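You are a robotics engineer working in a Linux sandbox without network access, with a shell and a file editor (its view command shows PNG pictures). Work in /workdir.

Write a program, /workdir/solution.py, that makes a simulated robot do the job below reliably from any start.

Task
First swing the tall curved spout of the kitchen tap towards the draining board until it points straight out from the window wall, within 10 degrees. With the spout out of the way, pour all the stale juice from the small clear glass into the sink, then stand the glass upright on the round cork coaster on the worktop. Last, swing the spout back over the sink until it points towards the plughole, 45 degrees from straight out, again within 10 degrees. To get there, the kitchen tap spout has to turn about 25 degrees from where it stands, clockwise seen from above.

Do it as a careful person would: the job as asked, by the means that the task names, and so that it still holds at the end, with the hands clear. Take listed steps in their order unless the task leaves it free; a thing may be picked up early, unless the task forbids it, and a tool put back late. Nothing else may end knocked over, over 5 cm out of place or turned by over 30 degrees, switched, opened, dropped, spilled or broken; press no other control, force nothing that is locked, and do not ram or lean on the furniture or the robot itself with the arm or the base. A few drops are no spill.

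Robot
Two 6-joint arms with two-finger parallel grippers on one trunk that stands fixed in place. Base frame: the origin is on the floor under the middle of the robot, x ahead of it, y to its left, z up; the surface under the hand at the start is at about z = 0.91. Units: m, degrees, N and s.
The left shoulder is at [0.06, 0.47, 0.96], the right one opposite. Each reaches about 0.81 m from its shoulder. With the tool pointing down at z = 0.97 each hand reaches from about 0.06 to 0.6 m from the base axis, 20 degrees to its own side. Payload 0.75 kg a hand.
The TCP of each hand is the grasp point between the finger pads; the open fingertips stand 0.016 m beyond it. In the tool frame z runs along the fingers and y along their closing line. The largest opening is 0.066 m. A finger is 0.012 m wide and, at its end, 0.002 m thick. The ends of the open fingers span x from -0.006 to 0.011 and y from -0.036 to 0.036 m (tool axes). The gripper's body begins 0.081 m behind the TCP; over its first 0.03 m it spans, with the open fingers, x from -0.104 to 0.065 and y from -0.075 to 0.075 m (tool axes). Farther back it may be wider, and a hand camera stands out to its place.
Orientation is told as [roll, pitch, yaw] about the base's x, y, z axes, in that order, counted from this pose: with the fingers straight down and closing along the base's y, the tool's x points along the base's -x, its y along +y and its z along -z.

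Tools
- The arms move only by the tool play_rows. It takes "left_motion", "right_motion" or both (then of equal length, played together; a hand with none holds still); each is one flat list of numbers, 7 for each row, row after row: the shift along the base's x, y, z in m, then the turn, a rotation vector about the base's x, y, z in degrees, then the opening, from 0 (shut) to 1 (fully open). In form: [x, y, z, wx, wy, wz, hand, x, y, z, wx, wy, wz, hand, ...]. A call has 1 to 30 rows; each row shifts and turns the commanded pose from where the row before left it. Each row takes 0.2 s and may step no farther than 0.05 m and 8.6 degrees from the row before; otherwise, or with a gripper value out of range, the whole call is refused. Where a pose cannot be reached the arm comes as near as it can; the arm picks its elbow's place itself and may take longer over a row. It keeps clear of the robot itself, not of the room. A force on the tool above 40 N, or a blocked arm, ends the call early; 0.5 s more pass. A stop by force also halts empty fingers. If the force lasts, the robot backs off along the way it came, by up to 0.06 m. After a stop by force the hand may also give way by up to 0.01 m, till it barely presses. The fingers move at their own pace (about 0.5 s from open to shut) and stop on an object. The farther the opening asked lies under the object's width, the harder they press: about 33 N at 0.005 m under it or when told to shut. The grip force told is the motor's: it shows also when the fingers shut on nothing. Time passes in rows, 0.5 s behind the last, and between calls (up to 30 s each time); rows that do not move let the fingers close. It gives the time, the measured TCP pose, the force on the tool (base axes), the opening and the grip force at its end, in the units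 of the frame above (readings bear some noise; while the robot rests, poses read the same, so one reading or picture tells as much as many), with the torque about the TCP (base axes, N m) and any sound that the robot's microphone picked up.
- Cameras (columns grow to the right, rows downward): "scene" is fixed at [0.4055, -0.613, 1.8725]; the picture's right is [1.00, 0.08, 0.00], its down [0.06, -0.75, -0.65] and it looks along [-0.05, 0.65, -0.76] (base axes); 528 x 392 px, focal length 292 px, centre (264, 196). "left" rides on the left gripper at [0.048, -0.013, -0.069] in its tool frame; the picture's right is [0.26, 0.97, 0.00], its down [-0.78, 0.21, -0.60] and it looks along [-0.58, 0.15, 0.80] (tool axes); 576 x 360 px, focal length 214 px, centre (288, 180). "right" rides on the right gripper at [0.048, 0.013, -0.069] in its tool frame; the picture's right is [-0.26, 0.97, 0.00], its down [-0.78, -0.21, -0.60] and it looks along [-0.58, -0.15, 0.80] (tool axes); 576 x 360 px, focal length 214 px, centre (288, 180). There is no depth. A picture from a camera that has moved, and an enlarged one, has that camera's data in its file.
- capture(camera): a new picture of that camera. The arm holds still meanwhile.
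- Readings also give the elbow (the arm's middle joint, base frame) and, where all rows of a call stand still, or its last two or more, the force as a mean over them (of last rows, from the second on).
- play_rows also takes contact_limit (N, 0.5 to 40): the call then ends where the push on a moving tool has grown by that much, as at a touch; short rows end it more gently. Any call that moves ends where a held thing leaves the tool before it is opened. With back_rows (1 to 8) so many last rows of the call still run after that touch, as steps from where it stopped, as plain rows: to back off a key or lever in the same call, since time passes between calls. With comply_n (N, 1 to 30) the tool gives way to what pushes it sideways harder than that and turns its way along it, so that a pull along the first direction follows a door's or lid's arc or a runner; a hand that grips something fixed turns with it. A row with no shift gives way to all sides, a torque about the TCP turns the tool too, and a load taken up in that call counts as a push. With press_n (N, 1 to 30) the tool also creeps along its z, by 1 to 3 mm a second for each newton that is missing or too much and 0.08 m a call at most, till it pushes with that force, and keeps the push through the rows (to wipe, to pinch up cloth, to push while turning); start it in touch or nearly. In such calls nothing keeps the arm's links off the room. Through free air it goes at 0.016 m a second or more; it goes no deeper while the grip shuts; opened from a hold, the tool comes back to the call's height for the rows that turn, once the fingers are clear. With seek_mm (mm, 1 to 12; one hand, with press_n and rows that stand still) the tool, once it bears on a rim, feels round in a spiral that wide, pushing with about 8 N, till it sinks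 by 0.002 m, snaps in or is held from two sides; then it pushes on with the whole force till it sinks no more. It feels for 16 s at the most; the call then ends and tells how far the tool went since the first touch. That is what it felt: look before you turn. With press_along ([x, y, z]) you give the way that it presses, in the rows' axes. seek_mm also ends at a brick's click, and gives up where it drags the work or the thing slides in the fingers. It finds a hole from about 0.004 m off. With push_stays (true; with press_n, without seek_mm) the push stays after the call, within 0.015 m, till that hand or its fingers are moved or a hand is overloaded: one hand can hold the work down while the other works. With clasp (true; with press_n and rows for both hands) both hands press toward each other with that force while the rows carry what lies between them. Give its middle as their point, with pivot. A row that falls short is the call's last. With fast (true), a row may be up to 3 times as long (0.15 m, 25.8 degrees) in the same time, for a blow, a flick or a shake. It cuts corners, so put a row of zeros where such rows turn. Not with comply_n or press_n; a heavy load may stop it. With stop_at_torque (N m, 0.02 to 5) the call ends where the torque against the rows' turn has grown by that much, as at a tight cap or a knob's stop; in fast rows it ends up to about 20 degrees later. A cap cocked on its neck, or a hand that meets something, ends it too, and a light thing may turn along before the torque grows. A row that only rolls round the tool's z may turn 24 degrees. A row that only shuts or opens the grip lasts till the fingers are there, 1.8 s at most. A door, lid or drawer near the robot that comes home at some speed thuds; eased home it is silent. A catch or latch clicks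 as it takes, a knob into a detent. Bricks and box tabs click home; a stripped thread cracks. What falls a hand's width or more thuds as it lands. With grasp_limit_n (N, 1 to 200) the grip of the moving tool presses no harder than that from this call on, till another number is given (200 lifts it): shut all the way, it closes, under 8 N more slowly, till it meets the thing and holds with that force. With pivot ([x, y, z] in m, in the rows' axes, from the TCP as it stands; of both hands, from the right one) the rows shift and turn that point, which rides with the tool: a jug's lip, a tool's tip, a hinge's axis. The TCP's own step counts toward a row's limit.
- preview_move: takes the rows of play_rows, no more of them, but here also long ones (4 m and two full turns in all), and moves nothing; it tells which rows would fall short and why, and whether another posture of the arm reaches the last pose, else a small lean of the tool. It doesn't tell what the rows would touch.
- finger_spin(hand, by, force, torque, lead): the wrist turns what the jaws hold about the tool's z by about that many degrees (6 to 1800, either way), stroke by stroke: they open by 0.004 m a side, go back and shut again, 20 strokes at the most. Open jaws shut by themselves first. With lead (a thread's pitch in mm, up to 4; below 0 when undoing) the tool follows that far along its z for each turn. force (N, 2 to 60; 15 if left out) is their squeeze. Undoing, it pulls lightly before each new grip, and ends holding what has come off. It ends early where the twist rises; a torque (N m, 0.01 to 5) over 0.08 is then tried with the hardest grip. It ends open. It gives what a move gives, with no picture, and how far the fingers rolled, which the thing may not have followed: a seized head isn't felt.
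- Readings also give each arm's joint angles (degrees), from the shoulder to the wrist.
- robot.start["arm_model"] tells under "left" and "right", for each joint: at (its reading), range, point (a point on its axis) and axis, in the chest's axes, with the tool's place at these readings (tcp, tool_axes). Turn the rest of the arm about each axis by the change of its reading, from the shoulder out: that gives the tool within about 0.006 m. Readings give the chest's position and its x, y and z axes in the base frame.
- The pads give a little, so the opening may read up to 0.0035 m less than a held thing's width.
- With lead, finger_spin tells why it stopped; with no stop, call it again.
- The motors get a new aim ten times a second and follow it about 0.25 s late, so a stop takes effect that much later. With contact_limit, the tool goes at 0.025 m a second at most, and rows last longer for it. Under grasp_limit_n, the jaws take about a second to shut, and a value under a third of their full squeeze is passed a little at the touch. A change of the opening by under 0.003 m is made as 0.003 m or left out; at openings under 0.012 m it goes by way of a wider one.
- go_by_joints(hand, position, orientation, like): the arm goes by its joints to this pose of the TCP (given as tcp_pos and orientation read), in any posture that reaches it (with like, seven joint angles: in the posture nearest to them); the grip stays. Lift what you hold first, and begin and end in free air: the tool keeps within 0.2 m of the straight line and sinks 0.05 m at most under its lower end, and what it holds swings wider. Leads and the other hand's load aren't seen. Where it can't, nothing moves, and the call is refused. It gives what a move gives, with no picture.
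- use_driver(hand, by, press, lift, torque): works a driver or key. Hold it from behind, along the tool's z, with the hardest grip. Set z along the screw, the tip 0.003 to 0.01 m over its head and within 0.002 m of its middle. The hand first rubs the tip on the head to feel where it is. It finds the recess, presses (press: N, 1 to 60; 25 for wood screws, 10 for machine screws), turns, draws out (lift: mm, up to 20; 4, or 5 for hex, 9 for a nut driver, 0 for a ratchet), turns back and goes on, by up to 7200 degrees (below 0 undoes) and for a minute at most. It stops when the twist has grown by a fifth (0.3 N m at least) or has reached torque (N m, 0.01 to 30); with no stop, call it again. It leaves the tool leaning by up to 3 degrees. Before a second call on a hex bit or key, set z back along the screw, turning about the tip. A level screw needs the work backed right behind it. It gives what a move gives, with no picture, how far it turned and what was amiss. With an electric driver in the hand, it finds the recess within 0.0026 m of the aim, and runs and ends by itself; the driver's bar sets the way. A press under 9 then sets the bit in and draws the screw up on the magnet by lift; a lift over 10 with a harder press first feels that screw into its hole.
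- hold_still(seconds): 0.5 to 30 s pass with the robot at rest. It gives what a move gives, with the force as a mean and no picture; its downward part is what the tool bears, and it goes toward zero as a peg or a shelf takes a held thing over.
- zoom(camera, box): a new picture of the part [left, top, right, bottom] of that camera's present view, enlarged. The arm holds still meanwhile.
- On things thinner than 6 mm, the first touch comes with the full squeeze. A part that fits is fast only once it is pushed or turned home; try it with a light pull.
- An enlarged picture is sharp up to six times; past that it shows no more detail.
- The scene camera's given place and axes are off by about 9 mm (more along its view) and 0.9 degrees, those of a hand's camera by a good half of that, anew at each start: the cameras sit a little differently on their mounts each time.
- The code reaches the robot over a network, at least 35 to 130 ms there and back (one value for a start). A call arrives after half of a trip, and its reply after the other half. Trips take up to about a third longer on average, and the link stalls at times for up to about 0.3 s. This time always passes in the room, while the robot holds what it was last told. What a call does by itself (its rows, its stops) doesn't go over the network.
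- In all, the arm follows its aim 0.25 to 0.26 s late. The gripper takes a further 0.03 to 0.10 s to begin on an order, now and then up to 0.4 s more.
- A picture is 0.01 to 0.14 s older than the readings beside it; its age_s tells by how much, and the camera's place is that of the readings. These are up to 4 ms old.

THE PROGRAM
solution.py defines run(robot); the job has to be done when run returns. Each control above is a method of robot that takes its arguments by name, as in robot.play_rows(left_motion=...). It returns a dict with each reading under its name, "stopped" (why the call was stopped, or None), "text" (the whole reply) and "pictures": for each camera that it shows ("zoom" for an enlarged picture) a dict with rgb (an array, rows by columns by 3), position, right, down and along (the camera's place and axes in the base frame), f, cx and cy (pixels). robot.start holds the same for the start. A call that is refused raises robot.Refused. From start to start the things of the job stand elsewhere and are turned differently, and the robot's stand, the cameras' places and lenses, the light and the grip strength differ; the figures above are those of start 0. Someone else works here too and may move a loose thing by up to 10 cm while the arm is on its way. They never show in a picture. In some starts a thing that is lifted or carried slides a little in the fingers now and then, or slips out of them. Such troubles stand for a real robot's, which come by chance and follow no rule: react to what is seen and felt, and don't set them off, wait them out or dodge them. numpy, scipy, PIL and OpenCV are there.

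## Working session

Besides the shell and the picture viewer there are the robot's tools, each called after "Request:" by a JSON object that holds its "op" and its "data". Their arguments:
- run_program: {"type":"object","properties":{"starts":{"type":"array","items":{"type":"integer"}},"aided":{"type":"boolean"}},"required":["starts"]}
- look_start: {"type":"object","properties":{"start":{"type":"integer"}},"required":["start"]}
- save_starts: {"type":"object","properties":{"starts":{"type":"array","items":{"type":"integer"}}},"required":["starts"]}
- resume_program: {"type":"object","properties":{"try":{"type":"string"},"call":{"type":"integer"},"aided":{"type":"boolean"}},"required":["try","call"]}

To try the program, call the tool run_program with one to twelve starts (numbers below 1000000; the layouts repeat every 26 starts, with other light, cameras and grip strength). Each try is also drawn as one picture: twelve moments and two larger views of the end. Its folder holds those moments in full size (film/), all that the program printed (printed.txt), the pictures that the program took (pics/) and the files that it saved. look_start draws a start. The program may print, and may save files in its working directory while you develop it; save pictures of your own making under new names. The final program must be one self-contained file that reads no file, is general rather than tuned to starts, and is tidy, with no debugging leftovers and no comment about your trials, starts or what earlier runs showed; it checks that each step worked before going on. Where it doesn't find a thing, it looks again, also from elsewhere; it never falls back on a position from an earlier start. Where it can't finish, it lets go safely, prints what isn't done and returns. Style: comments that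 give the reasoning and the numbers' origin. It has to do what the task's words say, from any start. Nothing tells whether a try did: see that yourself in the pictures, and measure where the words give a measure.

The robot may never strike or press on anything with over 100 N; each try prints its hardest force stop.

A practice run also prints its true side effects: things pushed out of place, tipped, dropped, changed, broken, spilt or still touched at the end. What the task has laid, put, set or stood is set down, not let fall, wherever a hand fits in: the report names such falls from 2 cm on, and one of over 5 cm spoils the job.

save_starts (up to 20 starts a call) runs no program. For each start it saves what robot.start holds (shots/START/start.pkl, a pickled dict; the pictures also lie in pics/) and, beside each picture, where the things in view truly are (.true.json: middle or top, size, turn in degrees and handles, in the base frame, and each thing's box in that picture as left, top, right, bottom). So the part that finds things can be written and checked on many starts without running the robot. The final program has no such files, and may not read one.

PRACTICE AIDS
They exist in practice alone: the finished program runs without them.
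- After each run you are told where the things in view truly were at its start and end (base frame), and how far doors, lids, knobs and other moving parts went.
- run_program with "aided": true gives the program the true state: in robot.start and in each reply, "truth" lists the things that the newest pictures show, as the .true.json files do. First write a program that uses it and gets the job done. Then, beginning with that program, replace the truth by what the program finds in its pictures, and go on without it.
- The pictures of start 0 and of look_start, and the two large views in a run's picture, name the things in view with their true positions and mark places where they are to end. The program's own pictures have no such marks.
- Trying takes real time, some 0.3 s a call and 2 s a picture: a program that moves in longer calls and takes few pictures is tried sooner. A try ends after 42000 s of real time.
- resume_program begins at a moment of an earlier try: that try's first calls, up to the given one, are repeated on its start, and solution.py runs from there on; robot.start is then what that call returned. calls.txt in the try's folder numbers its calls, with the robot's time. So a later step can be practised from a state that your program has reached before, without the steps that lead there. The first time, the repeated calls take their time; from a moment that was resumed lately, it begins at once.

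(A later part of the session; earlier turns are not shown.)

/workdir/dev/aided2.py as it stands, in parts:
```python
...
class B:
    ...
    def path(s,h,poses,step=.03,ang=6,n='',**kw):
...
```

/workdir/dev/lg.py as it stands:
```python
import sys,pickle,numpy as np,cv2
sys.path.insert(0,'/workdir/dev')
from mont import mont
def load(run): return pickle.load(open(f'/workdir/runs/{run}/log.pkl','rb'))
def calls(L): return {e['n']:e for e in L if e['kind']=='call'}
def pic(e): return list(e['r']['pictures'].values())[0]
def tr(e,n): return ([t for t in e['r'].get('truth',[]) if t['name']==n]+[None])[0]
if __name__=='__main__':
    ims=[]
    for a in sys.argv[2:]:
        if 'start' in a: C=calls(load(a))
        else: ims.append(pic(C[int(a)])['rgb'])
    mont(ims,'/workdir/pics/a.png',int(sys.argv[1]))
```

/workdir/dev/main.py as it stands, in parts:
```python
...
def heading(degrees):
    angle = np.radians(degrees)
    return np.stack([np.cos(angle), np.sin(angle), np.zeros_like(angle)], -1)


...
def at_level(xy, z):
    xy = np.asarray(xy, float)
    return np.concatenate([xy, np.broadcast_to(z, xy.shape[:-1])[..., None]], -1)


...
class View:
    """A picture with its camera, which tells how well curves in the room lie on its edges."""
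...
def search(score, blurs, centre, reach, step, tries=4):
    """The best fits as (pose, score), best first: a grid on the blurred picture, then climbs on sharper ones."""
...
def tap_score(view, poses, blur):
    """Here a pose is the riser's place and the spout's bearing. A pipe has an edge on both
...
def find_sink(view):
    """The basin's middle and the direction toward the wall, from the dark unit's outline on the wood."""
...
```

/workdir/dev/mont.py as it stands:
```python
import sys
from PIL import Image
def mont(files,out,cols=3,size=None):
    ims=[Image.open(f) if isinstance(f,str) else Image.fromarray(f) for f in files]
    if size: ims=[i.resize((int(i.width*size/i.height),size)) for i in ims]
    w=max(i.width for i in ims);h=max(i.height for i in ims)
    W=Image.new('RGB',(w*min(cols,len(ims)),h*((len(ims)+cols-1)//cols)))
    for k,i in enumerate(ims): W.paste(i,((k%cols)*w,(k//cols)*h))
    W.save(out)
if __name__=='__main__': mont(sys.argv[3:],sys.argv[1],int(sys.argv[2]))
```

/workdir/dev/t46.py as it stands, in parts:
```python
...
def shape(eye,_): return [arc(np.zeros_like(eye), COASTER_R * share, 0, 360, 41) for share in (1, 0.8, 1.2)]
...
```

View /workdir/runs/021_start1056/film.png

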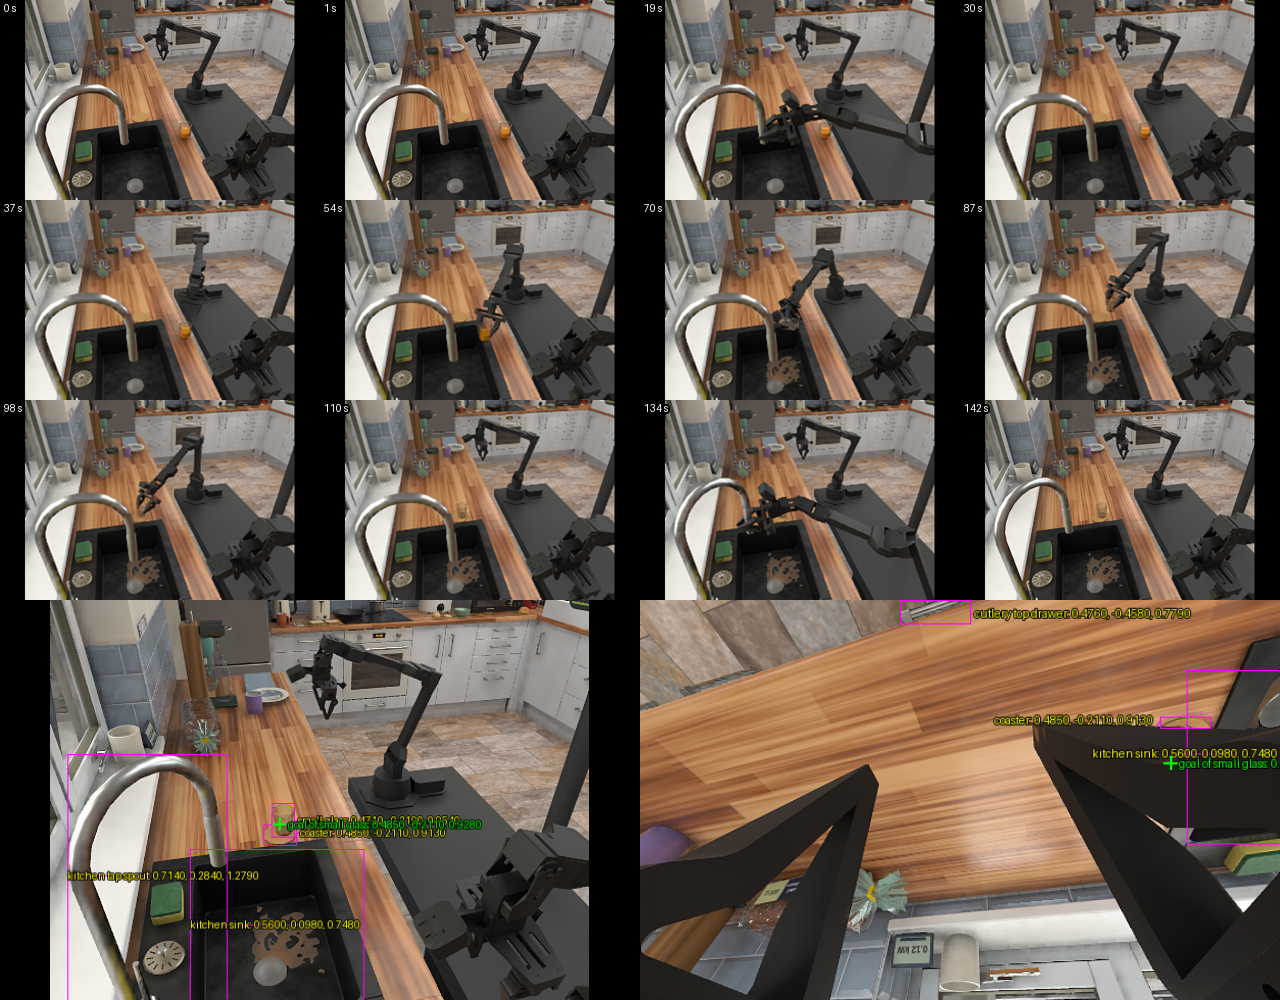

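```bash
cd /workdir && ls runs/021_start1056 runs/021_start1056/film && ls runs/021_start1056/pics | grep png | tr '\n' ' '; cat dev/pm.py; for d in runs/021_start*; do echo $d $(ls $d/pics | grep zoom.png | tail -1); done
```

```text
runs/021_start1056:
calls.txt
film
film.png
pics
printed.txt
solution.py

runs/021_start1056/film:
00_0s.png
01_1s.png
02_19s.png
03_30s.png
04_37s.png
05_54s.png
06_70s.png
07_87s.png
08_98s.png
09_110s.png
10_134s.png
11_142s.png
000_left.png 000_right.png 000_scene.png 001_scene.png 002_scene.png 003_zoom.png 004_zoom.png 007_left.png 009_left.png 011_left.png 014_left.png 025_zoom.png 027_scene.png 028_zoom.png 030_right.png 034_right.png 037_right.png 041_right.png 043_right.png 062_right.png 068_right.png 070_right.png 097_zoom.png 099_zoom.png 101_left.png 104_left.png 106_left.png 108_left.png 120_zoom.png import sys,cv2; sys.path.insert(0,'/workdir/dev')
from mont import mont
ims=[]
for a in sys.argv[2:]:
    if 'start' in a: run=a
    else: ims.append(cv2.imread(f'/workdir/runs/{run}/pics/{a}.png')[...,::-1].copy())
mont(ims,'/workdir/pics/a.png',int(sys.argv[1]))
runs/021_start1052 117_zoom.png
runs/021_start1053 113_zoom.png
runs/021_start1054 121_zoom.png
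runs/021_start1055 121_zoom.png
runs/021_start1056 120_zoom.png
runs/021_start1057 113_zoom.png
runs/021_start1058 117_zoom.png
runs/021_start1059 121_zoom.png
runs/021_start1060 120_zoom.png
runs/021_start1061 116_zoom.png
runs/021_start1062 115_zoom.png
runs/021_start1063 115_zoom.png
```

```bash
cd /workdir && args=""; for d in runs/021_start*; do z=$(ls $d/pics | grep zoom.png | tail -3 | head -1); args="$args $(basename $d) ${z%.png}"; done; echo $args; python dev/pm.py 4 $args; python -c "
import cv2
im=cv2.imread('/workdir/pics/a.png'); print(im.shape)
cv2.imwrite('/workdir/pics/end_glasses.png', cv2.resize(im,(1600,int(im.shape[0]*1600/im.shape[1])),interpolation=cv2.INTER_AREA))"
```

```text
021_start1052 093_zoom 021_start1053 090_zoom 021_start1054 098_zoom 021_start1055 098_zoom 021_start1056 097_zoom 021_start1057 090_zoom 021_start1058 094_zoom 021_start1059 098_zoom 021_start1060 097_zoom 021_start1061 093_zoom 021_start1062 092_zoom 021_start1063 092_zoom
(1176, 2112, 3)
```

View /workdir/pics/end_glasses.png

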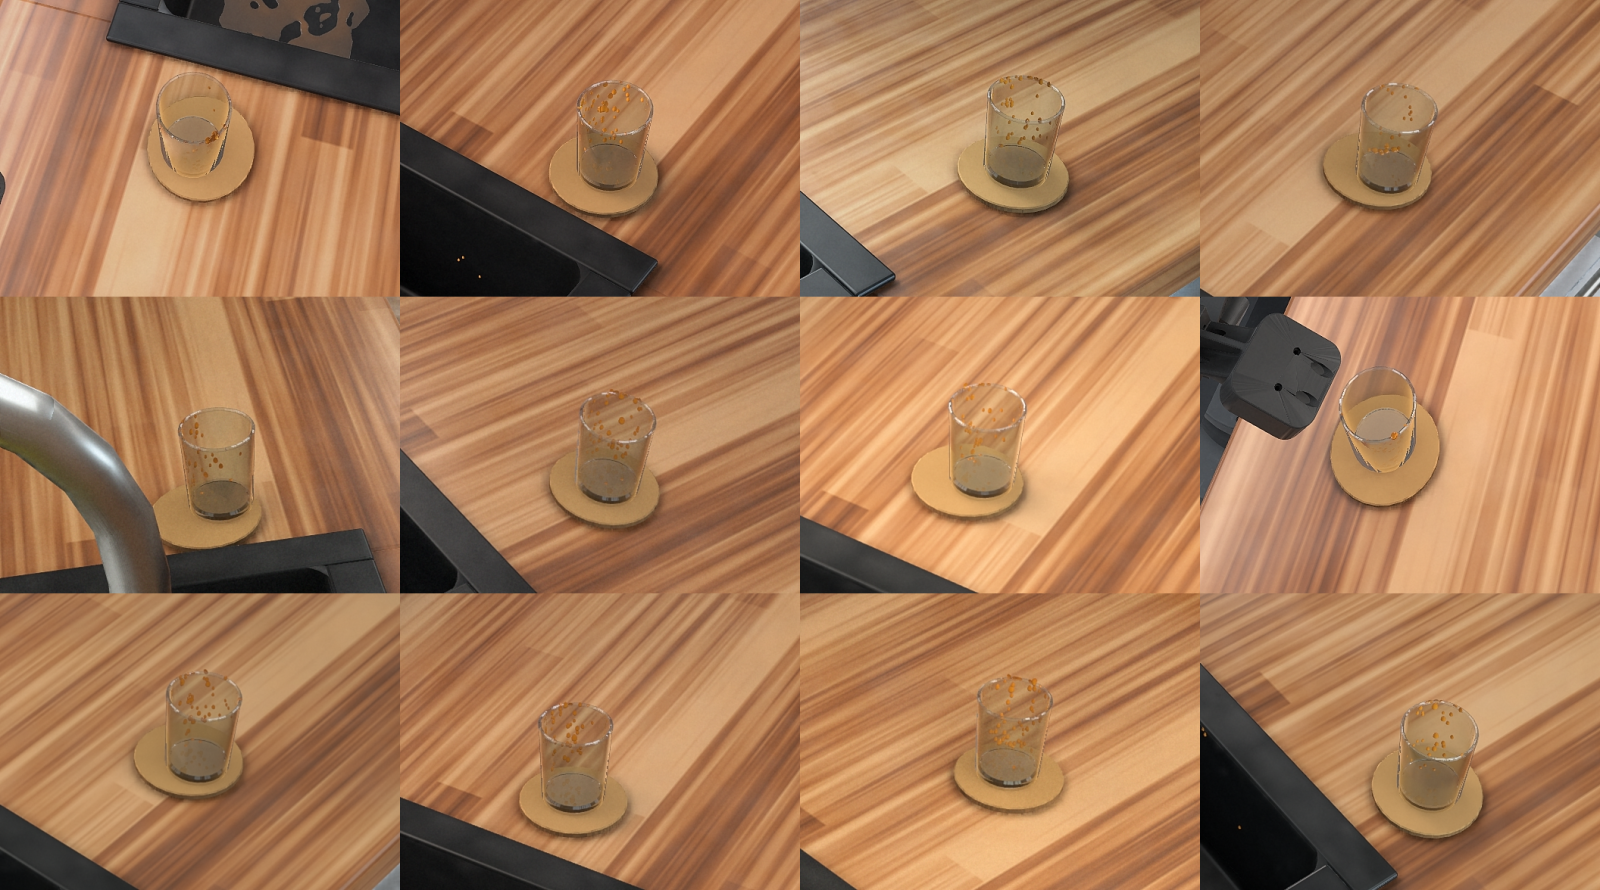

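Request:
{"op": "run_program", "data": {"starts": [1064,1065,1066,1067,1068,1069,1070,1071,1072,1073,1074,1075], "aided": false}}

```text
start 1064: the program ran to its end; ended at 144 s after 95 calls; force stops 0; side effects: none; picture: runs/022_start1064/film.png
truly, at the start (base frame, m): kitchen tap spout middle [0.696, 0.309, 1.279], turned to 25.0 degrees (shut 0.0, open 60.0); small glass middle [0.303, -0.205, 0.948], turned -42.0 degrees; kitchen sink top [0.56, 0.098, 0.748], turned -90.0 degrees; coaster middle [0.368, -0.398, 0.913], turned 25.0 degrees; cutlery top drawer middle [0.476, -0.458, 0.779], slid to 0.0 (shut 0.0, open 0.42); dish cloth middle [0.667, 0.489, 0.932], its own corners [[0.576, 0.519, 0.918], [0.657, 0.452, 0.918], [0.791, 0.464, 0.918], [0.705, 0.522, 0.957]], 28% lying open
truly, at the end (base frame, m): kitchen tap spout middle [0.711, 0.287, 1.279], turned to 43.2 degrees (shut 0.0, open 60.0); small glass middle [0.366, -0.399, 0.954], turned -77.0 degrees; kitchen sink top [0.56, 0.098, 0.748], turned -90.0 degrees; coaster middle [0.368, -0.398, 0.913], turned 25.0 degrees; cutlery top drawer middle [0.476, -0.458, 0.779], slid to 0.0 (shut 0.0, open 0.42); dish cloth middle [0.667, 0.489, 0.932], its own corners [[0.576, 0.519, 0.918], [0.657, 0.452, 0.918], [0.791, 0.464, 0.918], [0.705, 0.522, 0.957]], 28% lying open
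truly, parts that move: kitchen tap spout turns from 0 (shut) to 60 (open) degrees: 25 at the start, 2.7 to 43.2 on the way, 43.2 at the end; cutlery top drawer slides from 0 (shut) to 420 (open) mm: 0 at the start, 0 to 0 on the way, 0 at the end; kitchen tap lever turns from 0 (shut) to 40 (open) degrees: 0 at the start, 0 to 0 on the way, 0 at the end; cutlery second drawer slides from 0 (shut) to 420 (open) mm: 0 at the start, 0 to 0 on the way, 0 at the end
Done: the juice is poured out, the glass is on the coaster and the spout is back over the sink.

start 1065: the program ran to its end; ended at 146 s after 101 calls; force stops 0; side effects: none; picture: runs/022_start1065/film.png
truly, at the start (base frame, m): kitchen tap spout middle [0.696, 0.309, 1.279], turned to 25.0 degrees (shut 0.0, open 60.0); small glass middle [0.322, -0.223, 0.948], turned -63.0 degrees; kitchen sink top [0.56, 0.098, 0.748], turned -90.0 degrees; coaster middle [0.356, -0.395, 0.913], turned -115.0 degrees; cutlery top drawer middle [0.476, -0.458, 0.779], slid to 0.0 (shut 0.0, open 0.42); dish cloth middle [0.667, 0.489, 0.932], its own corners [[0.576, 0.519, 0.918], [0.657, 0.452, 0.918], [0.791, 0.464, 0.918], [0.705, 0.522, 0.957]], 28% lying open
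truly, at the end (base frame, m): kitchen tap spout middle [0.711, 0.287, 1.279], turned to 43.2 degrees (shut 0.0, open 60.0); small glass middle [0.355, -0.399, 0.954], turned -94.0 degrees; kitchen sink top [0.56, 0.098, 0.748], turned -90.0 degrees; coaster middle [0.356, -0.395, 0.913], turned -115.0 degrees; cutlery top drawer middle [0.476, -0.458, 0.779], slid to 0.0 (shut 0.0, open 0.42); dish cloth middle [0.667, 0.489, 0.932], its own corners [[0.576, 0.519, 0.918], [0.657, 0.452, 0.918], [0.791, 0.464, 0.918], [0.705, 0.522, 0.957]], 28% lying open
truly, parts that move: kitchen tap spout turns from 0 (shut) to 60 (open) degrees: 25 at the start, 3 to 43.2 on the way, 43.2 at the end; cutlery top drawer slides from 0 (shut) to 420 (open) mm: 0 at the start, 0 to 0 on the way, 0 at the end; kitchen tap lever turns from 0 (shut) to 40 (open) degrees: 0 at the start, 0 to 0 on the way, 0 at the end; cutlery second drawer slides from 0 (shut) to 420 (open) mm: 0 at the start, 0 to 0 on the way, 0 at the end
Done: the juice is poured out, the glass is on the coaster and the spout is back over the sink.

start 1066: the program ran to its end; ended at 138 s after 95 calls; force stops 0; side effects: none; picture: runs/022_start1066/film.png
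truly, at the start (base frame, m): kitchen tap spout middle [0.696, 0.309, 1.279], turned to 25.0 degrees (shut 0.0, open 60.0); small glass middle [0.359, -0.223, 0.948], turned 163.0 degrees; kitchen sink top [0.56, 0.098, 0.748], turned -90.0 degrees; coaster middle [0.503, -0.347, 0.913], turned -178.0 degrees; cutlery top drawer middle [0.476, -0.458, 0.779], slid to 0.0 (shut 0.0, open 0.42); dish cloth middle [0.667, 0.489, 0.932], its own corners [[0.576, 0.519, 0.918], [0.657, 0.452, 0.918], [0.791, 0.464, 0.918], [0.705, 0.522, 0.957]], 28% lying open
truly, at the end (base frame, m): kitchen tap spout middle [0.711, 0.287, 1.279], turned to 43.4 degrees (shut 0.0, open 60.0); small glass middle [0.506, -0.349, 0.954], turned 133.0 degrees; kitchen sink top [0.56, 0.098, 0.748], turned -90.0 degrees; coaster middle [0.503, -0.347, 0.913], turned -178.0 degrees; cutlery top drawer middle [0.476, -0.458, 0.779], slid to 0.0 (shut 0.0, open 0.42); dish cloth middle [0.667, 0.489, 0.932], its own corners [[0.576, 0.519, 0.918], [0.657, 0.452, 0.918], [0.791, 0.464, 0.918], [0.705, 0.522, 0.957]], 28% lying open
truly, parts that move: kitchen tap spout turns from 0 (shut) to 60 (open) degrees: 25 at the start, 3.6 to 43.4 on the way, 43.4 at the end; cutlery top drawer slides from 0 (shut) to 420 (open) mm: 0 at the start, 0 to 0 on the way, 0 at the end; kitchen tap lever turns from 0 (shut) to 40 (open) degrees: 0 at the start, 0 to 0 on the way, 0 at the end; cutlery second drawer slides from 0 (shut) to 420 (open) mm: 0 at the start, 0 to 0 on the way, 0 at the end
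Done: the juice is poured out, the glass is on the coaster and the spout is back over the sink.

start 1067: the program ran to its end; ended at 39 s after 28 calls; force stops 0; side effects: none; picture: runs/022_start1067/film.png
truly, at the start (base frame, m): kitchen tap spout middle [0.696, 0.309, 1.279], turned to 25.0 degrees (shut 0.0, open 60.0); small glass middle [0.32, -0.176, 0.948], turned 51.0 degrees; kitchen sink top [0.56, 0.098, 0.748], turned -90.0 degrees; coaster middle [0.368, -0.433, 0.913], turned -86.0 degrees; cutlery top drawer middle [0.476, -0.458, 0.779], slid to 0.0 (shut 0.0, open 0.42); dish cloth middle [0.667, 0.489, 0.932], its own corners [[0.576, 0.519, 0.918], [0.657, 0.452, 0.918], [0.791, 0.464, 0.918], [0.705, 0.522, 0.957]], 28% lying open
truly, at the end (base frame, m): kitchen tap spout middle [0.688, 0.34, 1.279], turned to 3.1 degrees (shut 0.0, open 60.0); small glass middle [0.32, -0.176, 0.948], turned 51.0 degrees; kitchen sink top [0.56, 0.098, 0.748], turned -90.0 degrees; coaster middle [0.368, -0.433, 0.913], turned -86.0 degrees; cutlery top drawer middle [0.476, -0.458, 0.779], slid to 0.0 (shut 0.0, open 0.42)
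truly, parts that move: kitchen tap spout turns from 0 (shut) to 60 (open) degrees: 25 at the start, 3.1 to 25 on the way, 3.1 at the end; cutlery top drawer slides from 0 (shut) to 420 (open) mm: 0 at the start, 0 to 0 on the way, 0 at the end; kitchen tap lever turns from 0 (shut) to 40 (open) degrees: 0 at the start, 0 to 0 on the way, 0 at the end
Stopped: the tap's spout is not to be seen. Not done: swing the spout aside; pour the juice into the sink; stand the glass on the coaster; swing the spout back.

start 1068: the program ran to its end; ended at 142 s after 92 calls; force stops 0; side effects: none; picture: runs/022_start1068/film.png
truly, at the start (base frame, m): kitchen tap spout middle [0.696, 0.309, 1.279], turned to 25.0 degrees (shut 0.0, open 60.0); small glass middle [0.314, -0.067, 0.948], turned -162.0 degrees; kitchen sink top [0.56, 0.098, 0.748], turned -90.0 degrees; coaster middle [0.365, -0.334, 0.913], turned 59.0 degrees; cutlery top drawer middle [0.476, -0.458, 0.779], slid to 0.0 (shut 0.0, open 0.42); dish cloth middle [0.667, 0.489, 0.932], its own corners [[0.576, 0.519, 0.918], [0.657, 0.452, 0.918], [0.791, 0.464, 0.918], [0.705, 0.522, 0.957]], 28% lying open
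truly, at the end (base frame, m): kitchen tap spout middle [0.712, 0.286, 1.279], turned to 44.6 degrees (shut 0.0, open 60.0); small glass middle [0.364, -0.337, 0.954], turned 170.0 degrees; kitchen sink top [0.56, 0.098, 0.748], turned -90.0 degrees; coaster middle [0.365, -0.334, 0.913], turned 59.0 degrees; cutlery top drawer middle [0.476, -0.458, 0.779], slid to 0.0 (shut 0.0, open 0.42); dish cloth middle [0.667, 0.489, 0.932], its own corners [[0.576, 0.519, 0.918], [0.657, 0.452, 0.918], [0.791, 0.464, 0.918], [0.705, 0.522, 0.957]], 28% lying open
truly, parts that move: kitchen tap spout turns from 0 (shut) to 60 (open) degrees: 25 at the start, 4.1 to 44.6 on the way, 44.6 at the end; cutlery top drawer slides from 0 (shut) to 420 (open) mm: 0 at the start, 0 to 0 on the way, 0 at the end; kitchen tap lever turns from 0 (shut) to 40 (open) degrees: 0 at the start, 0 to 0 on the way, 0 at the end; cutlery second drawer slides from 0 (shut) to 420 (open) mm: 0 at the start, 0 to 0 on the way, 0 at the end
Done: the juice is poured out, the glass is on the coaster and the spout is back over the sink.

start 1069: the program ran to its end; ended at 142 s after 98 calls; force stops 0; side effects: none; picture: runs/022_start1069/film.png
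truly, at the start (base frame, m): kitchen tap spout middle [0.696, 0.309, 1.279], turned to 25.0 degrees (shut 0.0, open 60.0); small glass middle [0.306, -0.205, 0.948], turned 79.0 degrees; kitchen sink top [0.56, 0.098, 0.748], turned -90.0 degrees; coaster middle [0.38, -0.355, 0.913], turned -79.0 degrees; cutlery top drawer middle [0.476, -0.458, 0.779], slid to 0.0 (shut 0.0, open 0.42); dish cloth middle [0.667, 0.489, 0.932], its own corners [[0.576, 0.519, 0.918], [0.657, 0.452, 0.918], [0.791, 0.464, 0.918], [0.705, 0.522, 0.957]], 28% lying open
truly, at the end (base frame, m): kitchen tap spout middle [0.711, 0.287, 1.279], turned to 43.2 degrees (shut 0.0, open 60.0); small glass middle [0.385, -0.358, 0.954], turned 50.0 degrees; kitchen sink top [0.56, 0.098, 0.748], turned -90.0 degrees; coaster middle [0.38, -0.355, 0.913], turned -79.0 degrees; cutlery top drawer middle [0.476, -0.458, 0.779], slid to 0.0 (shut 0.0, open 0.42); dish cloth middle [0.667, 0.489, 0.932], its own corners [[0.576, 0.519, 0.918], [0.657, 0.452, 0.918], [0.791, 0.464, 0.918], [0.705, 0.522, 0.957]], 28% lying open
truly, parts that move: kitchen tap spout turns from 0 (shut) to 60 (open) degrees: 25 at the start, 2.3 to 43.2 on the way, 43.2 at the end; cutlery top drawer slides from 0 (shut) to 420 (open) mm: 0 at the start, 0 to 0 on the way, 0 at the end; kitchen tap lever turns from 0 (shut) to 40 (open) degrees: 0 at the start, 0 to 0 on the way, 0 at the end; cutlery second drawer slides from 0 (shut) to 420 (open) mm: 0 at the start, 0 to 0 on the way, 0 at the end
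Done: the juice is poured out, the glass is on the coaster and the spout is back over the sink.

start 1070: the program ran to its end; ended at 142 s after 99 calls; force stops 0; side effects: none; picture: runs/022_start1070/film.png
truly, at the start (base frame, m): kitchen tap spout middle [0.696, 0.309, 1.279], turned to 25.0 degrees (shut 0.0, open 60.0); small glass middle [0.313, -0.084, 0.948], turned 140.0 degrees; kitchen sink top [0.56, 0.098, 0.748], turned -90.0 degrees; coaster middle [0.363, -0.43, 0.913], turned -115.0 degrees; cutlery top drawer middle [0.476, -0.458, 0.779], slid to 0.0 (shut 0.0, open 0.42); dish cloth middle [0.667, 0.489, 0.932], its own corners [[0.576, 0.519, 0.918], [0.657, 0.452, 0.918], [0.791, 0.464, 0.918], [0.705, 0.522, 0.957]], 28% lying open
truly, at the end (base frame, m): kitchen tap spout middle [0.71, 0.288, 1.279], turned to 42.7 degrees (shut 0.0, open 60.0); small glass middle [0.357, -0.433, 0.954], turned 88.0 degrees; kitchen sink top [0.56, 0.098, 0.748], turned -90.0 degrees; coaster middle [0.363, -0.43, 0.913], turned -115.0 degrees; cutlery top drawer middle [0.476, -0.458, 0.779], slid to 0.0 (shut 0.0, open 0.42); dish cloth middle [0.667, 0.489, 0.932], its own corners [[0.576, 0.519, 0.918], [0.657, 0.452, 0.918], [0.791, 0.464, 0.918], [0.705, 0.522, 0.957]], 28% lying open
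truly, parts that move: kitchen tap spout turns from 0 (shut) to 60 (open) degrees: 25 at the start, 2.8 to 42.7 on the way, 42.7 at the end; cutlery top drawer slides from 0 (shut) to 420 (open) mm: 0 at the start, 0 to 0 on the way, 0 at the end; kitchen tap lever turns from 0 (shut) to 40 (open) degrees: 0 at the start, 0 to 0 on the way, 0 at the end; cutlery second drawer slides from 0 (shut) to 420 (open) mm: 0 at the start, 0 to 0 on the way, 0 at the end
Done: the juice is poured out, the glass is on the coaster and the spout is back over the sink.

start 1071: the program ran to its end; ended at 145 s after 99 calls; force stops 0; side effects: none; picture: runs/022_start1071/film.png
truly, at the start (base frame, m): kitchen tap spout middle [0.696, 0.309, 1.279], turned to 25.0 degrees (shut 0.0, open 60.0); small glass middle [0.295, -0.153, 0.948], turned -19.0 degrees; kitchen sink top [0.56, 0.098, 0.748], turned -90.0 degrees; coaster middle [0.414, -0.381, 0.913], turned 52.0 degrees; cutlery top drawer middle [0.476, -0.458, 0.779], slid to 0.0 (shut 0.0, open 0.42); dish cloth middle [0.667, 0.489, 0.932], its own corners [[0.576, 0.519, 0.918], [0.657, 0.452, 0.918], [0.791, 0.464, 0.918], [0.705, 0.522, 0.957]], 28% lying open
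truly, at the end (base frame, m): kitchen tap spout middle [0.711, 0.287, 1.279], turned to 43.6 degrees (shut 0.0, open 60.0); small glass middle [0.409, -0.382, 0.954], turned -58.0 degrees; kitchen sink top [0.56, 0.098, 0.748], turned -90.0 degrees; coaster middle [0.414, -0.381, 0.913], turned 52.0 degrees; cutlery top drawer middle [0.476, -0.458, 0.779], slid to 0.0 (shut 0.0, open 0.42); dish cloth middle [0.667, 0.489, 0.932], its own corners [[0.576, 0.519, 0.918], [0.657, 0.452, 0.918], [0.791, 0.464, 0.918], [0.705, 0.522, 0.957]], 28% lying open
truly, parts that move: kitchen tap spout turns from 0 (shut) to 60 (open) degrees: 25 at the start, 3.4 to 43.6 on the way, 43.6 at the end; cutlery top drawer slides from 0 (shut) to 420 (open) mm: 0 at the start, 0 to 0 on the way, 0 at the end; kitchen tap lever turns from 0 (shut) to 40 (open) degrees: 0 at the start, 0 to 0 on the way, 0 at the end; cutlery second drawer slides from 0 (shut) to 420 (open) mm: 0 at the start, 0 to 0 on the way, 0 at the end
Done: the juice is poured out, the glass is on the coaster and the spout is back over the sink.

start 1072: the program ran to its end; ended at 138 s after 96 calls; force stops 0; side effects: none; picture: runs/022_start1072/film.png
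truly, at the start (base frame, m): kitchen tap spout middle [0.696, 0.309, 1.279], turned to 25.0 degrees (shut 0.0, open 60.0); small glass middle [0.291, -0.2, 0.948], turned -53.0 degrees; kitchen sink top [0.56, 0.098, 0.748], turned -90.0 degrees; coaster middle [0.426, -0.35, 0.913], turned -124.0 degrees; cutlery top drawer middle [0.476, -0.458, 0.779], slid to 0.0 (shut 0.0, open 0.42); dish cloth middle [0.667, 0.489, 0.932], its own corners [[0.576, 0.519, 0.918], [0.657, 0.452, 0.918], [0.791, 0.464, 0.918], [0.705, 0.522, 0.957]], 28% lying open
truly, at the end (base frame, m): kitchen tap spout middle [0.711, 0.287, 1.279], turned to 44.0 degrees (shut 0.0, open 60.0); small glass middle [0.425, -0.35, 0.954], turned -89.0 degrees; kitchen sink top [0.56, 0.098, 0.748], turned -90.0 degrees; coaster middle [0.426, -0.35, 0.913], turned -124.0 degrees; cutlery top drawer middle [0.476, -0.458, 0.779], slid to 0.0 (shut 0.0, open 0.42); dish cloth middle [0.667, 0.489, 0.932], its own corners [[0.576, 0.519, 0.918], [0.657, 0.452, 0.918], [0.791, 0.464, 0.918], [0.705, 0.522, 0.957]], 28% lying open
truly, parts that move: kitchen tap spout turns from 0 (shut) to 60 (open) degrees: 25 at the start, 3.7 to 44 on the way, 44 at the end; cutlery top drawer slides from 0 (shut) to 420 (open) mm: 0 at the start, 0 to 0 on the way, 0 at the end; kitchen tap lever turns from 0 (shut) to 40 (open) degrees: 0 at the start, 0 to 0 on the way, 0 at the end; cutlery second drawer slides from 0 (shut) to 420 (open) mm: 0 at the start, 0 to 0 on the way, 0 at the end
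Done: the juice is poured out, the glass is on the coaster and the spout is back over the sink.

start 1073: the program ran to its end; ended at 144 s after 98 calls; force stops 0; side effects: none; picture: runs/022_start1073/film.png
truly, at the start (base frame, m): kitchen tap spout middle [0.696, 0.309, 1.279], turned to 25.0 degrees (shut 0.0, open 60.0); small glass middle [0.38, -0.257, 0.948], turned -145.0 degrees; kitchen sink top [0.56, 0.098, 0.748], turned -90.0 degrees; coaster middle [0.414, -0.361, 0.913], turned -75.0 degrees; cutlery top drawer middle [0.476, -0.458, 0.779], slid to 0.0 (shut 0.0, open 0.42); dish cloth middle [0.667, 0.489, 0.932], its own corners [[0.576, 0.519, 0.918], [0.657, 0.452, 0.918], [0.791, 0.464, 0.918], [0.705, 0.522, 0.957]], 28% lying open
truly, at the end (base frame, m): kitchen tap spout middle [0.711, 0.288, 1.279], turned to 43.0 degrees (shut 0.0, open 60.0); small glass middle [0.405, -0.363, 0.954], turned -158.0 degrees; kitchen sink top [0.56, 0.098, 0.748], turned -90.0 degrees; coaster middle [0.414, -0.361, 0.913], turned -75.0 degrees; cutlery top drawer middle [0.476, -0.458, 0.779], slid to 0.0 (shut 0.0, open 0.42); dish cloth middle [0.667, 0.489, 0.932], its own corners [[0.576, 0.519, 0.918], [0.657, 0.452, 0.918], [0.791, 0.464, 0.918], [0.705, 0.522, 0.957]], 28% lying open
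truly, parts that move: kitchen tap spout turns from 0 (shut) to 60 (open) degrees: 25 at the start, 2.5 to 43 on the way, 43 at the end; cutlery top drawer slides from 0 (shut) to 420 (open) mm: 0 at the start, 0 to 0 on the way, 0 at the end; kitchen tap lever turns from 0 (shut) to 40 (open) degrees: 0 at the start, 0 to 0 on the way, 0 at the end; cutlery second drawer slides from 0 (shut) to 420 (open) mm: 0 at the start, 0 to 0 on the way, 0 at the end
Done: the juice is poured out, the glass is on the coaster and the spout is back over the sink.

start 1074: the program ran to its end; ended at 141 s after 99 calls; force stops 0; side effects: none; picture: runs/022_start1074/film.png
truly, at the start (base frame, m): kitchen tap spout middle [0.696, 0.309, 1.279], turned to 25.0 degrees (shut 0.0, open 60.0); small glass middle [0.317, -0.033, 0.948], turned -61.0 degrees; kitchen sink top [0.56, 0.098, 0.748], turned -90.0 degrees; coaster middle [0.337, -0.438, 0.913], turned -80.0 degrees; cutlery top drawer middle [0.476, -0.458, 0.779], slid to 0.0 (shut 0.0, open 0.42); dish cloth middle [0.667, 0.489, 0.932], its own corners [[0.576, 0.519, 0.918], [0.657, 0.452, 0.918], [0.791, 0.464, 0.918], [0.705, 0.522, 0.957]], 28% lying open
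truly, at the end (base frame, m): kitchen tap spout middle [0.711, 0.287, 1.279], turned to 43.4 degrees (shut 0.0, open 60.0); small glass middle [0.331, -0.438, 0.954], turned -112.0 degrees; kitchen sink top [0.56, 0.098, 0.748], turned -90.0 degrees; coaster middle [0.337, -0.438, 0.913], turned -81.0 degrees; cutlery top drawer middle [0.476, -0.458, 0.779], slid to 0.0 (shut 0.0, open 0.42); dish cloth middle [0.667, 0.489, 0.932], its own corners [[0.576, 0.519, 0.918], [0.657, 0.452, 0.918], [0.791, 0.464, 0.918], [0.705, 0.522, 0.957]], 28% lying open
truly, parts that move: kitchen tap spout turns from 0 (shut) to 60 (open) degrees: 25 at the start, 2.1 to 43.4 on the way, 43.4 at the end; cutlery top drawer slides from 0 (shut) to 420 (open) mm: 0 at the start, 0 to 0 on the way, 0 at the end; kitchen tap lever turns from 0 (shut) to 40 (open) degrees: 0 at the start, 0 to 0 on the way, 0 at the end; cutlery second drawer slides from 0 (shut) to 420 (open) mm: 0 at the start, 0 to 0 on the way, 0 at the end
Done: the juice is poured out, the glass is on the coaster and the spout is back over the sink.

start 1075: the program ran to its end; ended at 143 s after 96 calls; force stops 0; side effects: none; picture: runs/022_start1075/film.png
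truly, at the start (base frame, m): kitchen tap spout middle [0.696, 0.309, 1.279], turned to 25.0 degrees (shut 0.0, open 60.0); small glass middle [0.312, -0.188, 0.948], turned 24.0 degrees; kitchen sink top [0.56, 0.098, 0.748], turned -90.0 degrees; coaster middle [0.411, -0.315, 0.913], turned 97.0 degrees; cutlery top drawer middle [0.476, -0.458, 0.779], slid to 0.0 (shut 0.0, open 0.42); dish cloth middle [0.667, 0.489, 0.932], its own corners [[0.576, 0.519, 0.918], [0.657, 0.452, 0.918], [0.791, 0.464, 0.918], [0.705, 0.522, 0.957]], 28% lying open
truly, at the end (base frame, m): kitchen tap spout middle [0.711, 0.287, 1.279], turned to 43.4 degrees (shut 0.0, open 60.0); small glass middle [0.415, -0.316, 0.954], turned 1.0 degrees; kitchen sink top [0.56, 0.098, 0.748], turned -90.0 degrees; coaster middle [0.411, -0.315, 0.913], turned 97.0 degrees; cutlery top drawer middle [0.476, -0.458, 0.779], slid to 0.0 (shut 0.0, open 0.42); dish cloth middle [0.667, 0.489, 0.932], its own corners [[0.576, 0.519, 0.918], [0.657, 0.452, 0.918], [0.791, 0.464, 0.918], [0.705, 0.522, 0.957]], 28% lying open
truly, parts that move: kitchen tap spout turns from 0 (shut) to 60 (open) degrees: 25 at the start, 2.4 to 43.4 on the way, 43.4 at the end; cutlery top drawer slides from 0 (shut) to 420 (open) mm: 0 at the start, 0 to 0 on the way, 0 at the end; kitchen tap lever turns from 0 (shut) to 40 (open) degrees: 0 at the start, 0 to 0 on the way, 0 at the end; cutlery second drawer slides from 0 (shut) to 420 (open) mm: 0 at the start, 0 to 0 on the way, 0 at the end
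Done: the juice is poured out, the glass is on the coaster and the spout is back over the sink.
```

```bash
cd /workdir && cut -c1-110 runs/022_start1067/calls.txt | tail -30; ls runs/022_start1067/pics | grep png | tr '\n' ' '
```

```text
1 0.1 s capture
2 0.5 s capture
3 0.7 s zoom
4 1.3 s zoom
5 5.7 s play_rows
6 5.8 s capture
7 7.7 s play_rows
8 7.8 s capture
9 9.9 s play_rows
10 9.9 s capture
11 12.1 s play_rows
12 12.2 s capture
13 13.9 s play_rows
14 15.7 s play_rows
15 18.5 s play_rows
16 21.4 s play_rows
17 22.4 s play_rows
18 24.2 s play_rows
19 25.9 s play_rows
20 29.1 s play_rows
21 29.1 s zoom
22 31.0 s play_rows
23 31.0 s zoom
24 34.1 s play_rows
25 34.1 s zoom
26 35.6 s play_rows
27 36.4 s play_rows
28 38.5 s play_rows
000_left.png 000_right.png 000_scene.png 001_scene.png 002_scene.png 003_zoom.png 004_zoom.png 007_left.png 009_left.png 011_left.png 014_left.png 025_zoom.png 028_zoom.png 030_zoom.png 
```

```bash
cd /workdir && python dev/pm.py 3 022_start1067 000_scene 004_zoom 025_zoom 028_zoom 030_zoom 003_zoom; ls dev | tr '\n' ' '; cat runs/022_start1067/pics/004_zoom.json | head -c 900
```

```text
aided1.py aided2.py data.py ed.py fake_move.py kin.py left.pkl lg.py main.py main_009.py main_014.py main_016.py mont.py ov.py pm.py scenetap.pkl show.py spout_err.py spout_only.py t1.py t10.py t11.py t12.py t13.py t14.py t15.py t16.py t17.py t18.py t19.py t2.py t20.pkl t20.py t21.py t22.py t23.py t24.py t25.py t26.py t27.py t28.py t29.py t3.py t4.py t40.py t41.py t42.py t43.py t44.py t45.py t46.py t47.py t48.py t49.py t5.py t50.py t51.py t6.py t60.py t61.py t62.py t63.py t64.py t65.py t66.py t67.py t68.py t69.py t7.py t70.py t71.py t72.py t73.py t8.py t9.py tapset.pkl tapset.py vis.py wrap.py {"position": [0.8977, 0.4741, 1.8015], "right": [-0.6299, 0.7766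, 0.0], "down": [0.5607, 0.4548, -0.6919], "along": [-0.5374, -0.4359, -0.7219], "f": 478.9, "cx": 264.0, "cy": 196.0, "age_s": 0.051}
```

View /workdir/pics/a.png

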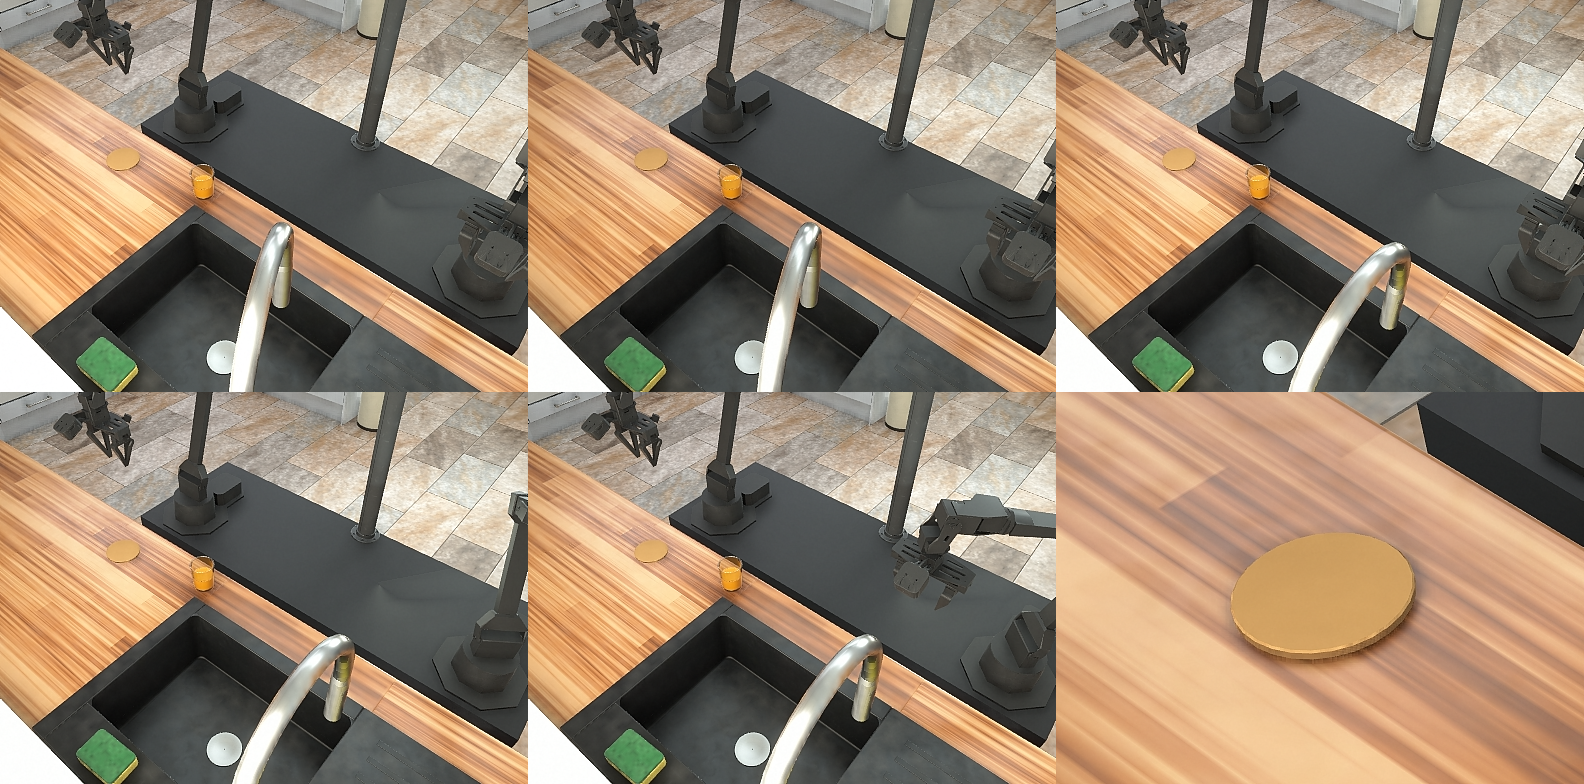

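```bash
cd /workdir && cat > dev/t80.py <<'EOF'
import sys, json, glob, numpy as np, cv2
sys.path.insert(0,'/workdir/dev')
import main as M
def pic(p):
    d=json.load(open(p[:-4]+'.json')); d['rgb']=cv2.imread(p)[...,::-1].copy(); return d
def fit(view, riser, reach):
    free=float(reach>0)
    return M.search(lambda poses, blur: M.tap_score(view, poses, blur), (2.2, 1.5, 0.9), (*riser, 30),
                         (reach, reach, 0, 45), (0.006 * free, 0.006 * free, 0.008 * free, 1 + free), 16)
if __name__=='__main__':
    r='runs/022_start1067/pics/'
    basin,wall=M.find_sink(M.View(pic(r+'001_scene.png')))
    exp=M.at_level((basin+0.212*M.heading(wall)+0.247*M.heading(wall+90))[:2],1.22)
    print('basin',basin.round(3),wall,'exp',exp.round(3))
    f=fit(M.View(pic(r+'004_zoom.png')),exp,0.04)
    for p,v in f[:4]: print('first',p.round(3),round(v,3))
    for n in ('025','028','030'):
        v=M.View(pic(r+n+'_zoom.png'))
        for reach in (0,0.012,0.04):
            p,val=fit(v,f[0][0][:3] if reach<0.03 else exp,reach)[0]; print(n,reach,p.round(3),round(val,3))
EOF
python dev/t80.py; cat dev/tapset.py | head -40
```

```text
basin [0.567 0.09  0.917] -0.345 exp [0.78  0.336 1.22 ]
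first [ 0.78   0.345  1.214 24.818] 0.331
first [ 0.765  0.335  1.205 24.58 ] 0.324
first [ 0.754  0.332  1.222 25.636] 0.281
first [ 0.792  0.355  1.22  26.08 ] 0.268
025 0 [0.78  0.345 1.214 4.045] 0.248
025 0.012 [0.779 0.346 1.224 3.205] 0.339
025 0.04 [0.78  0.347 1.225 3.17 ] 0.339
028 0 [0.78  0.345 1.214 4.063] 0.251
028 0.012 [0.769 0.342 1.213 3.148] 0.34
028 0.04 [0.779 0.346 1.223 3.227] 0.339
030 0 [0.78  0.345 1.214 4.057] 0.245
030 0.012 [0.776 0.344 1.219 3.   ] 0.318
030 0.04 [0.779 0.346 1.224 3.182] 0.324
import sys,pickle,glob; sys.path.insert(0,'/workdir/dev')
from main import *
import lg,data
D=[]
PIV=np.array([.772,.345,1.22])
def best_shift(items):
    fs=[]
    for p,pos,ax in items:
        v=View(p)
        corners = [(FINGER * (1, side, 1))[::-side] for side in (1, -1)]
        outline = np.array([line(a, b, 9) for finger in corners for a, b in zip(finger, finger[1:])])
        sc=lambda shifts, blur: v.border("dark", blur, pos + (outline - shifts[:, None, None]) @ ax.T, 0.5).mean((1, 2))
        fs.append(search(sc, (3, 1.5, 0.9), (0, 0, 0), (0.016, 0.016, 0.02), (0.002, 0.002, 0.004), 3)[0])
    return fs
for s in data.S:
    its=[]
    for n in ('t1far','t1pre','t2far','t2pre'):
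        r=data.get(s,n); pos,ax=data.pose(r,'left'); t=data.truth(r,'kitchen tap spout')
        ang=t['now'] if t else None
        its.append(dict(name=f'6_{s}_{n}',pic=data.pic(r),pos=pos,ax=ax,angle=ang))
    op=[data.get(s,n).get('state',data.get(s,n))['left_opening'] for n in ('t1grip','t2grip')]
    fs=best_shift([(i['pic'],i['pos'],i['ax']) for i in its])
    sh=max(fs,key=lambda f:f[1])[0]
    print(s,op,[ (np.round(f[0]*1000).astype(int).tolist(),round(f[1],2)) for f in fs],[i['angle'] for i in its])
    for i in its: i['shift']=sh
    D+=its
for run in sorted(glob.glob('/workdir/runs/00[78]_start*')):
    run=run.split('/')[-1]; C=lg.calls(lg.load(run)); its=[]
    for n,e in C.items():
        if e['name']=='capture' and e['kw']['camera']=='left':
            pos,ax=data.pose(C[n-1]['r'],'left'); t=lg.tr(e,'kitchen tap spout')
            its.append(dict(name=f'{run[2:]}_{n}'.replace('start',''),pic=lg.pic(e),pos=pos,ax=ax,angle=t['now']))
    fs=best_shift([(i['pic'],i['pos'],i['ax']) for i in its]); sh=max(fs,key=lambda f:f[1])[0]
    for i in its: i['shift']=sh
    D+=its
for i in D: i['grip']=PIV-TAP_REACH*heading(float(i['angle']))
pickle.dump(D,open('/workdir/dev/tapset.pkl','wb')); print(len(D))
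```

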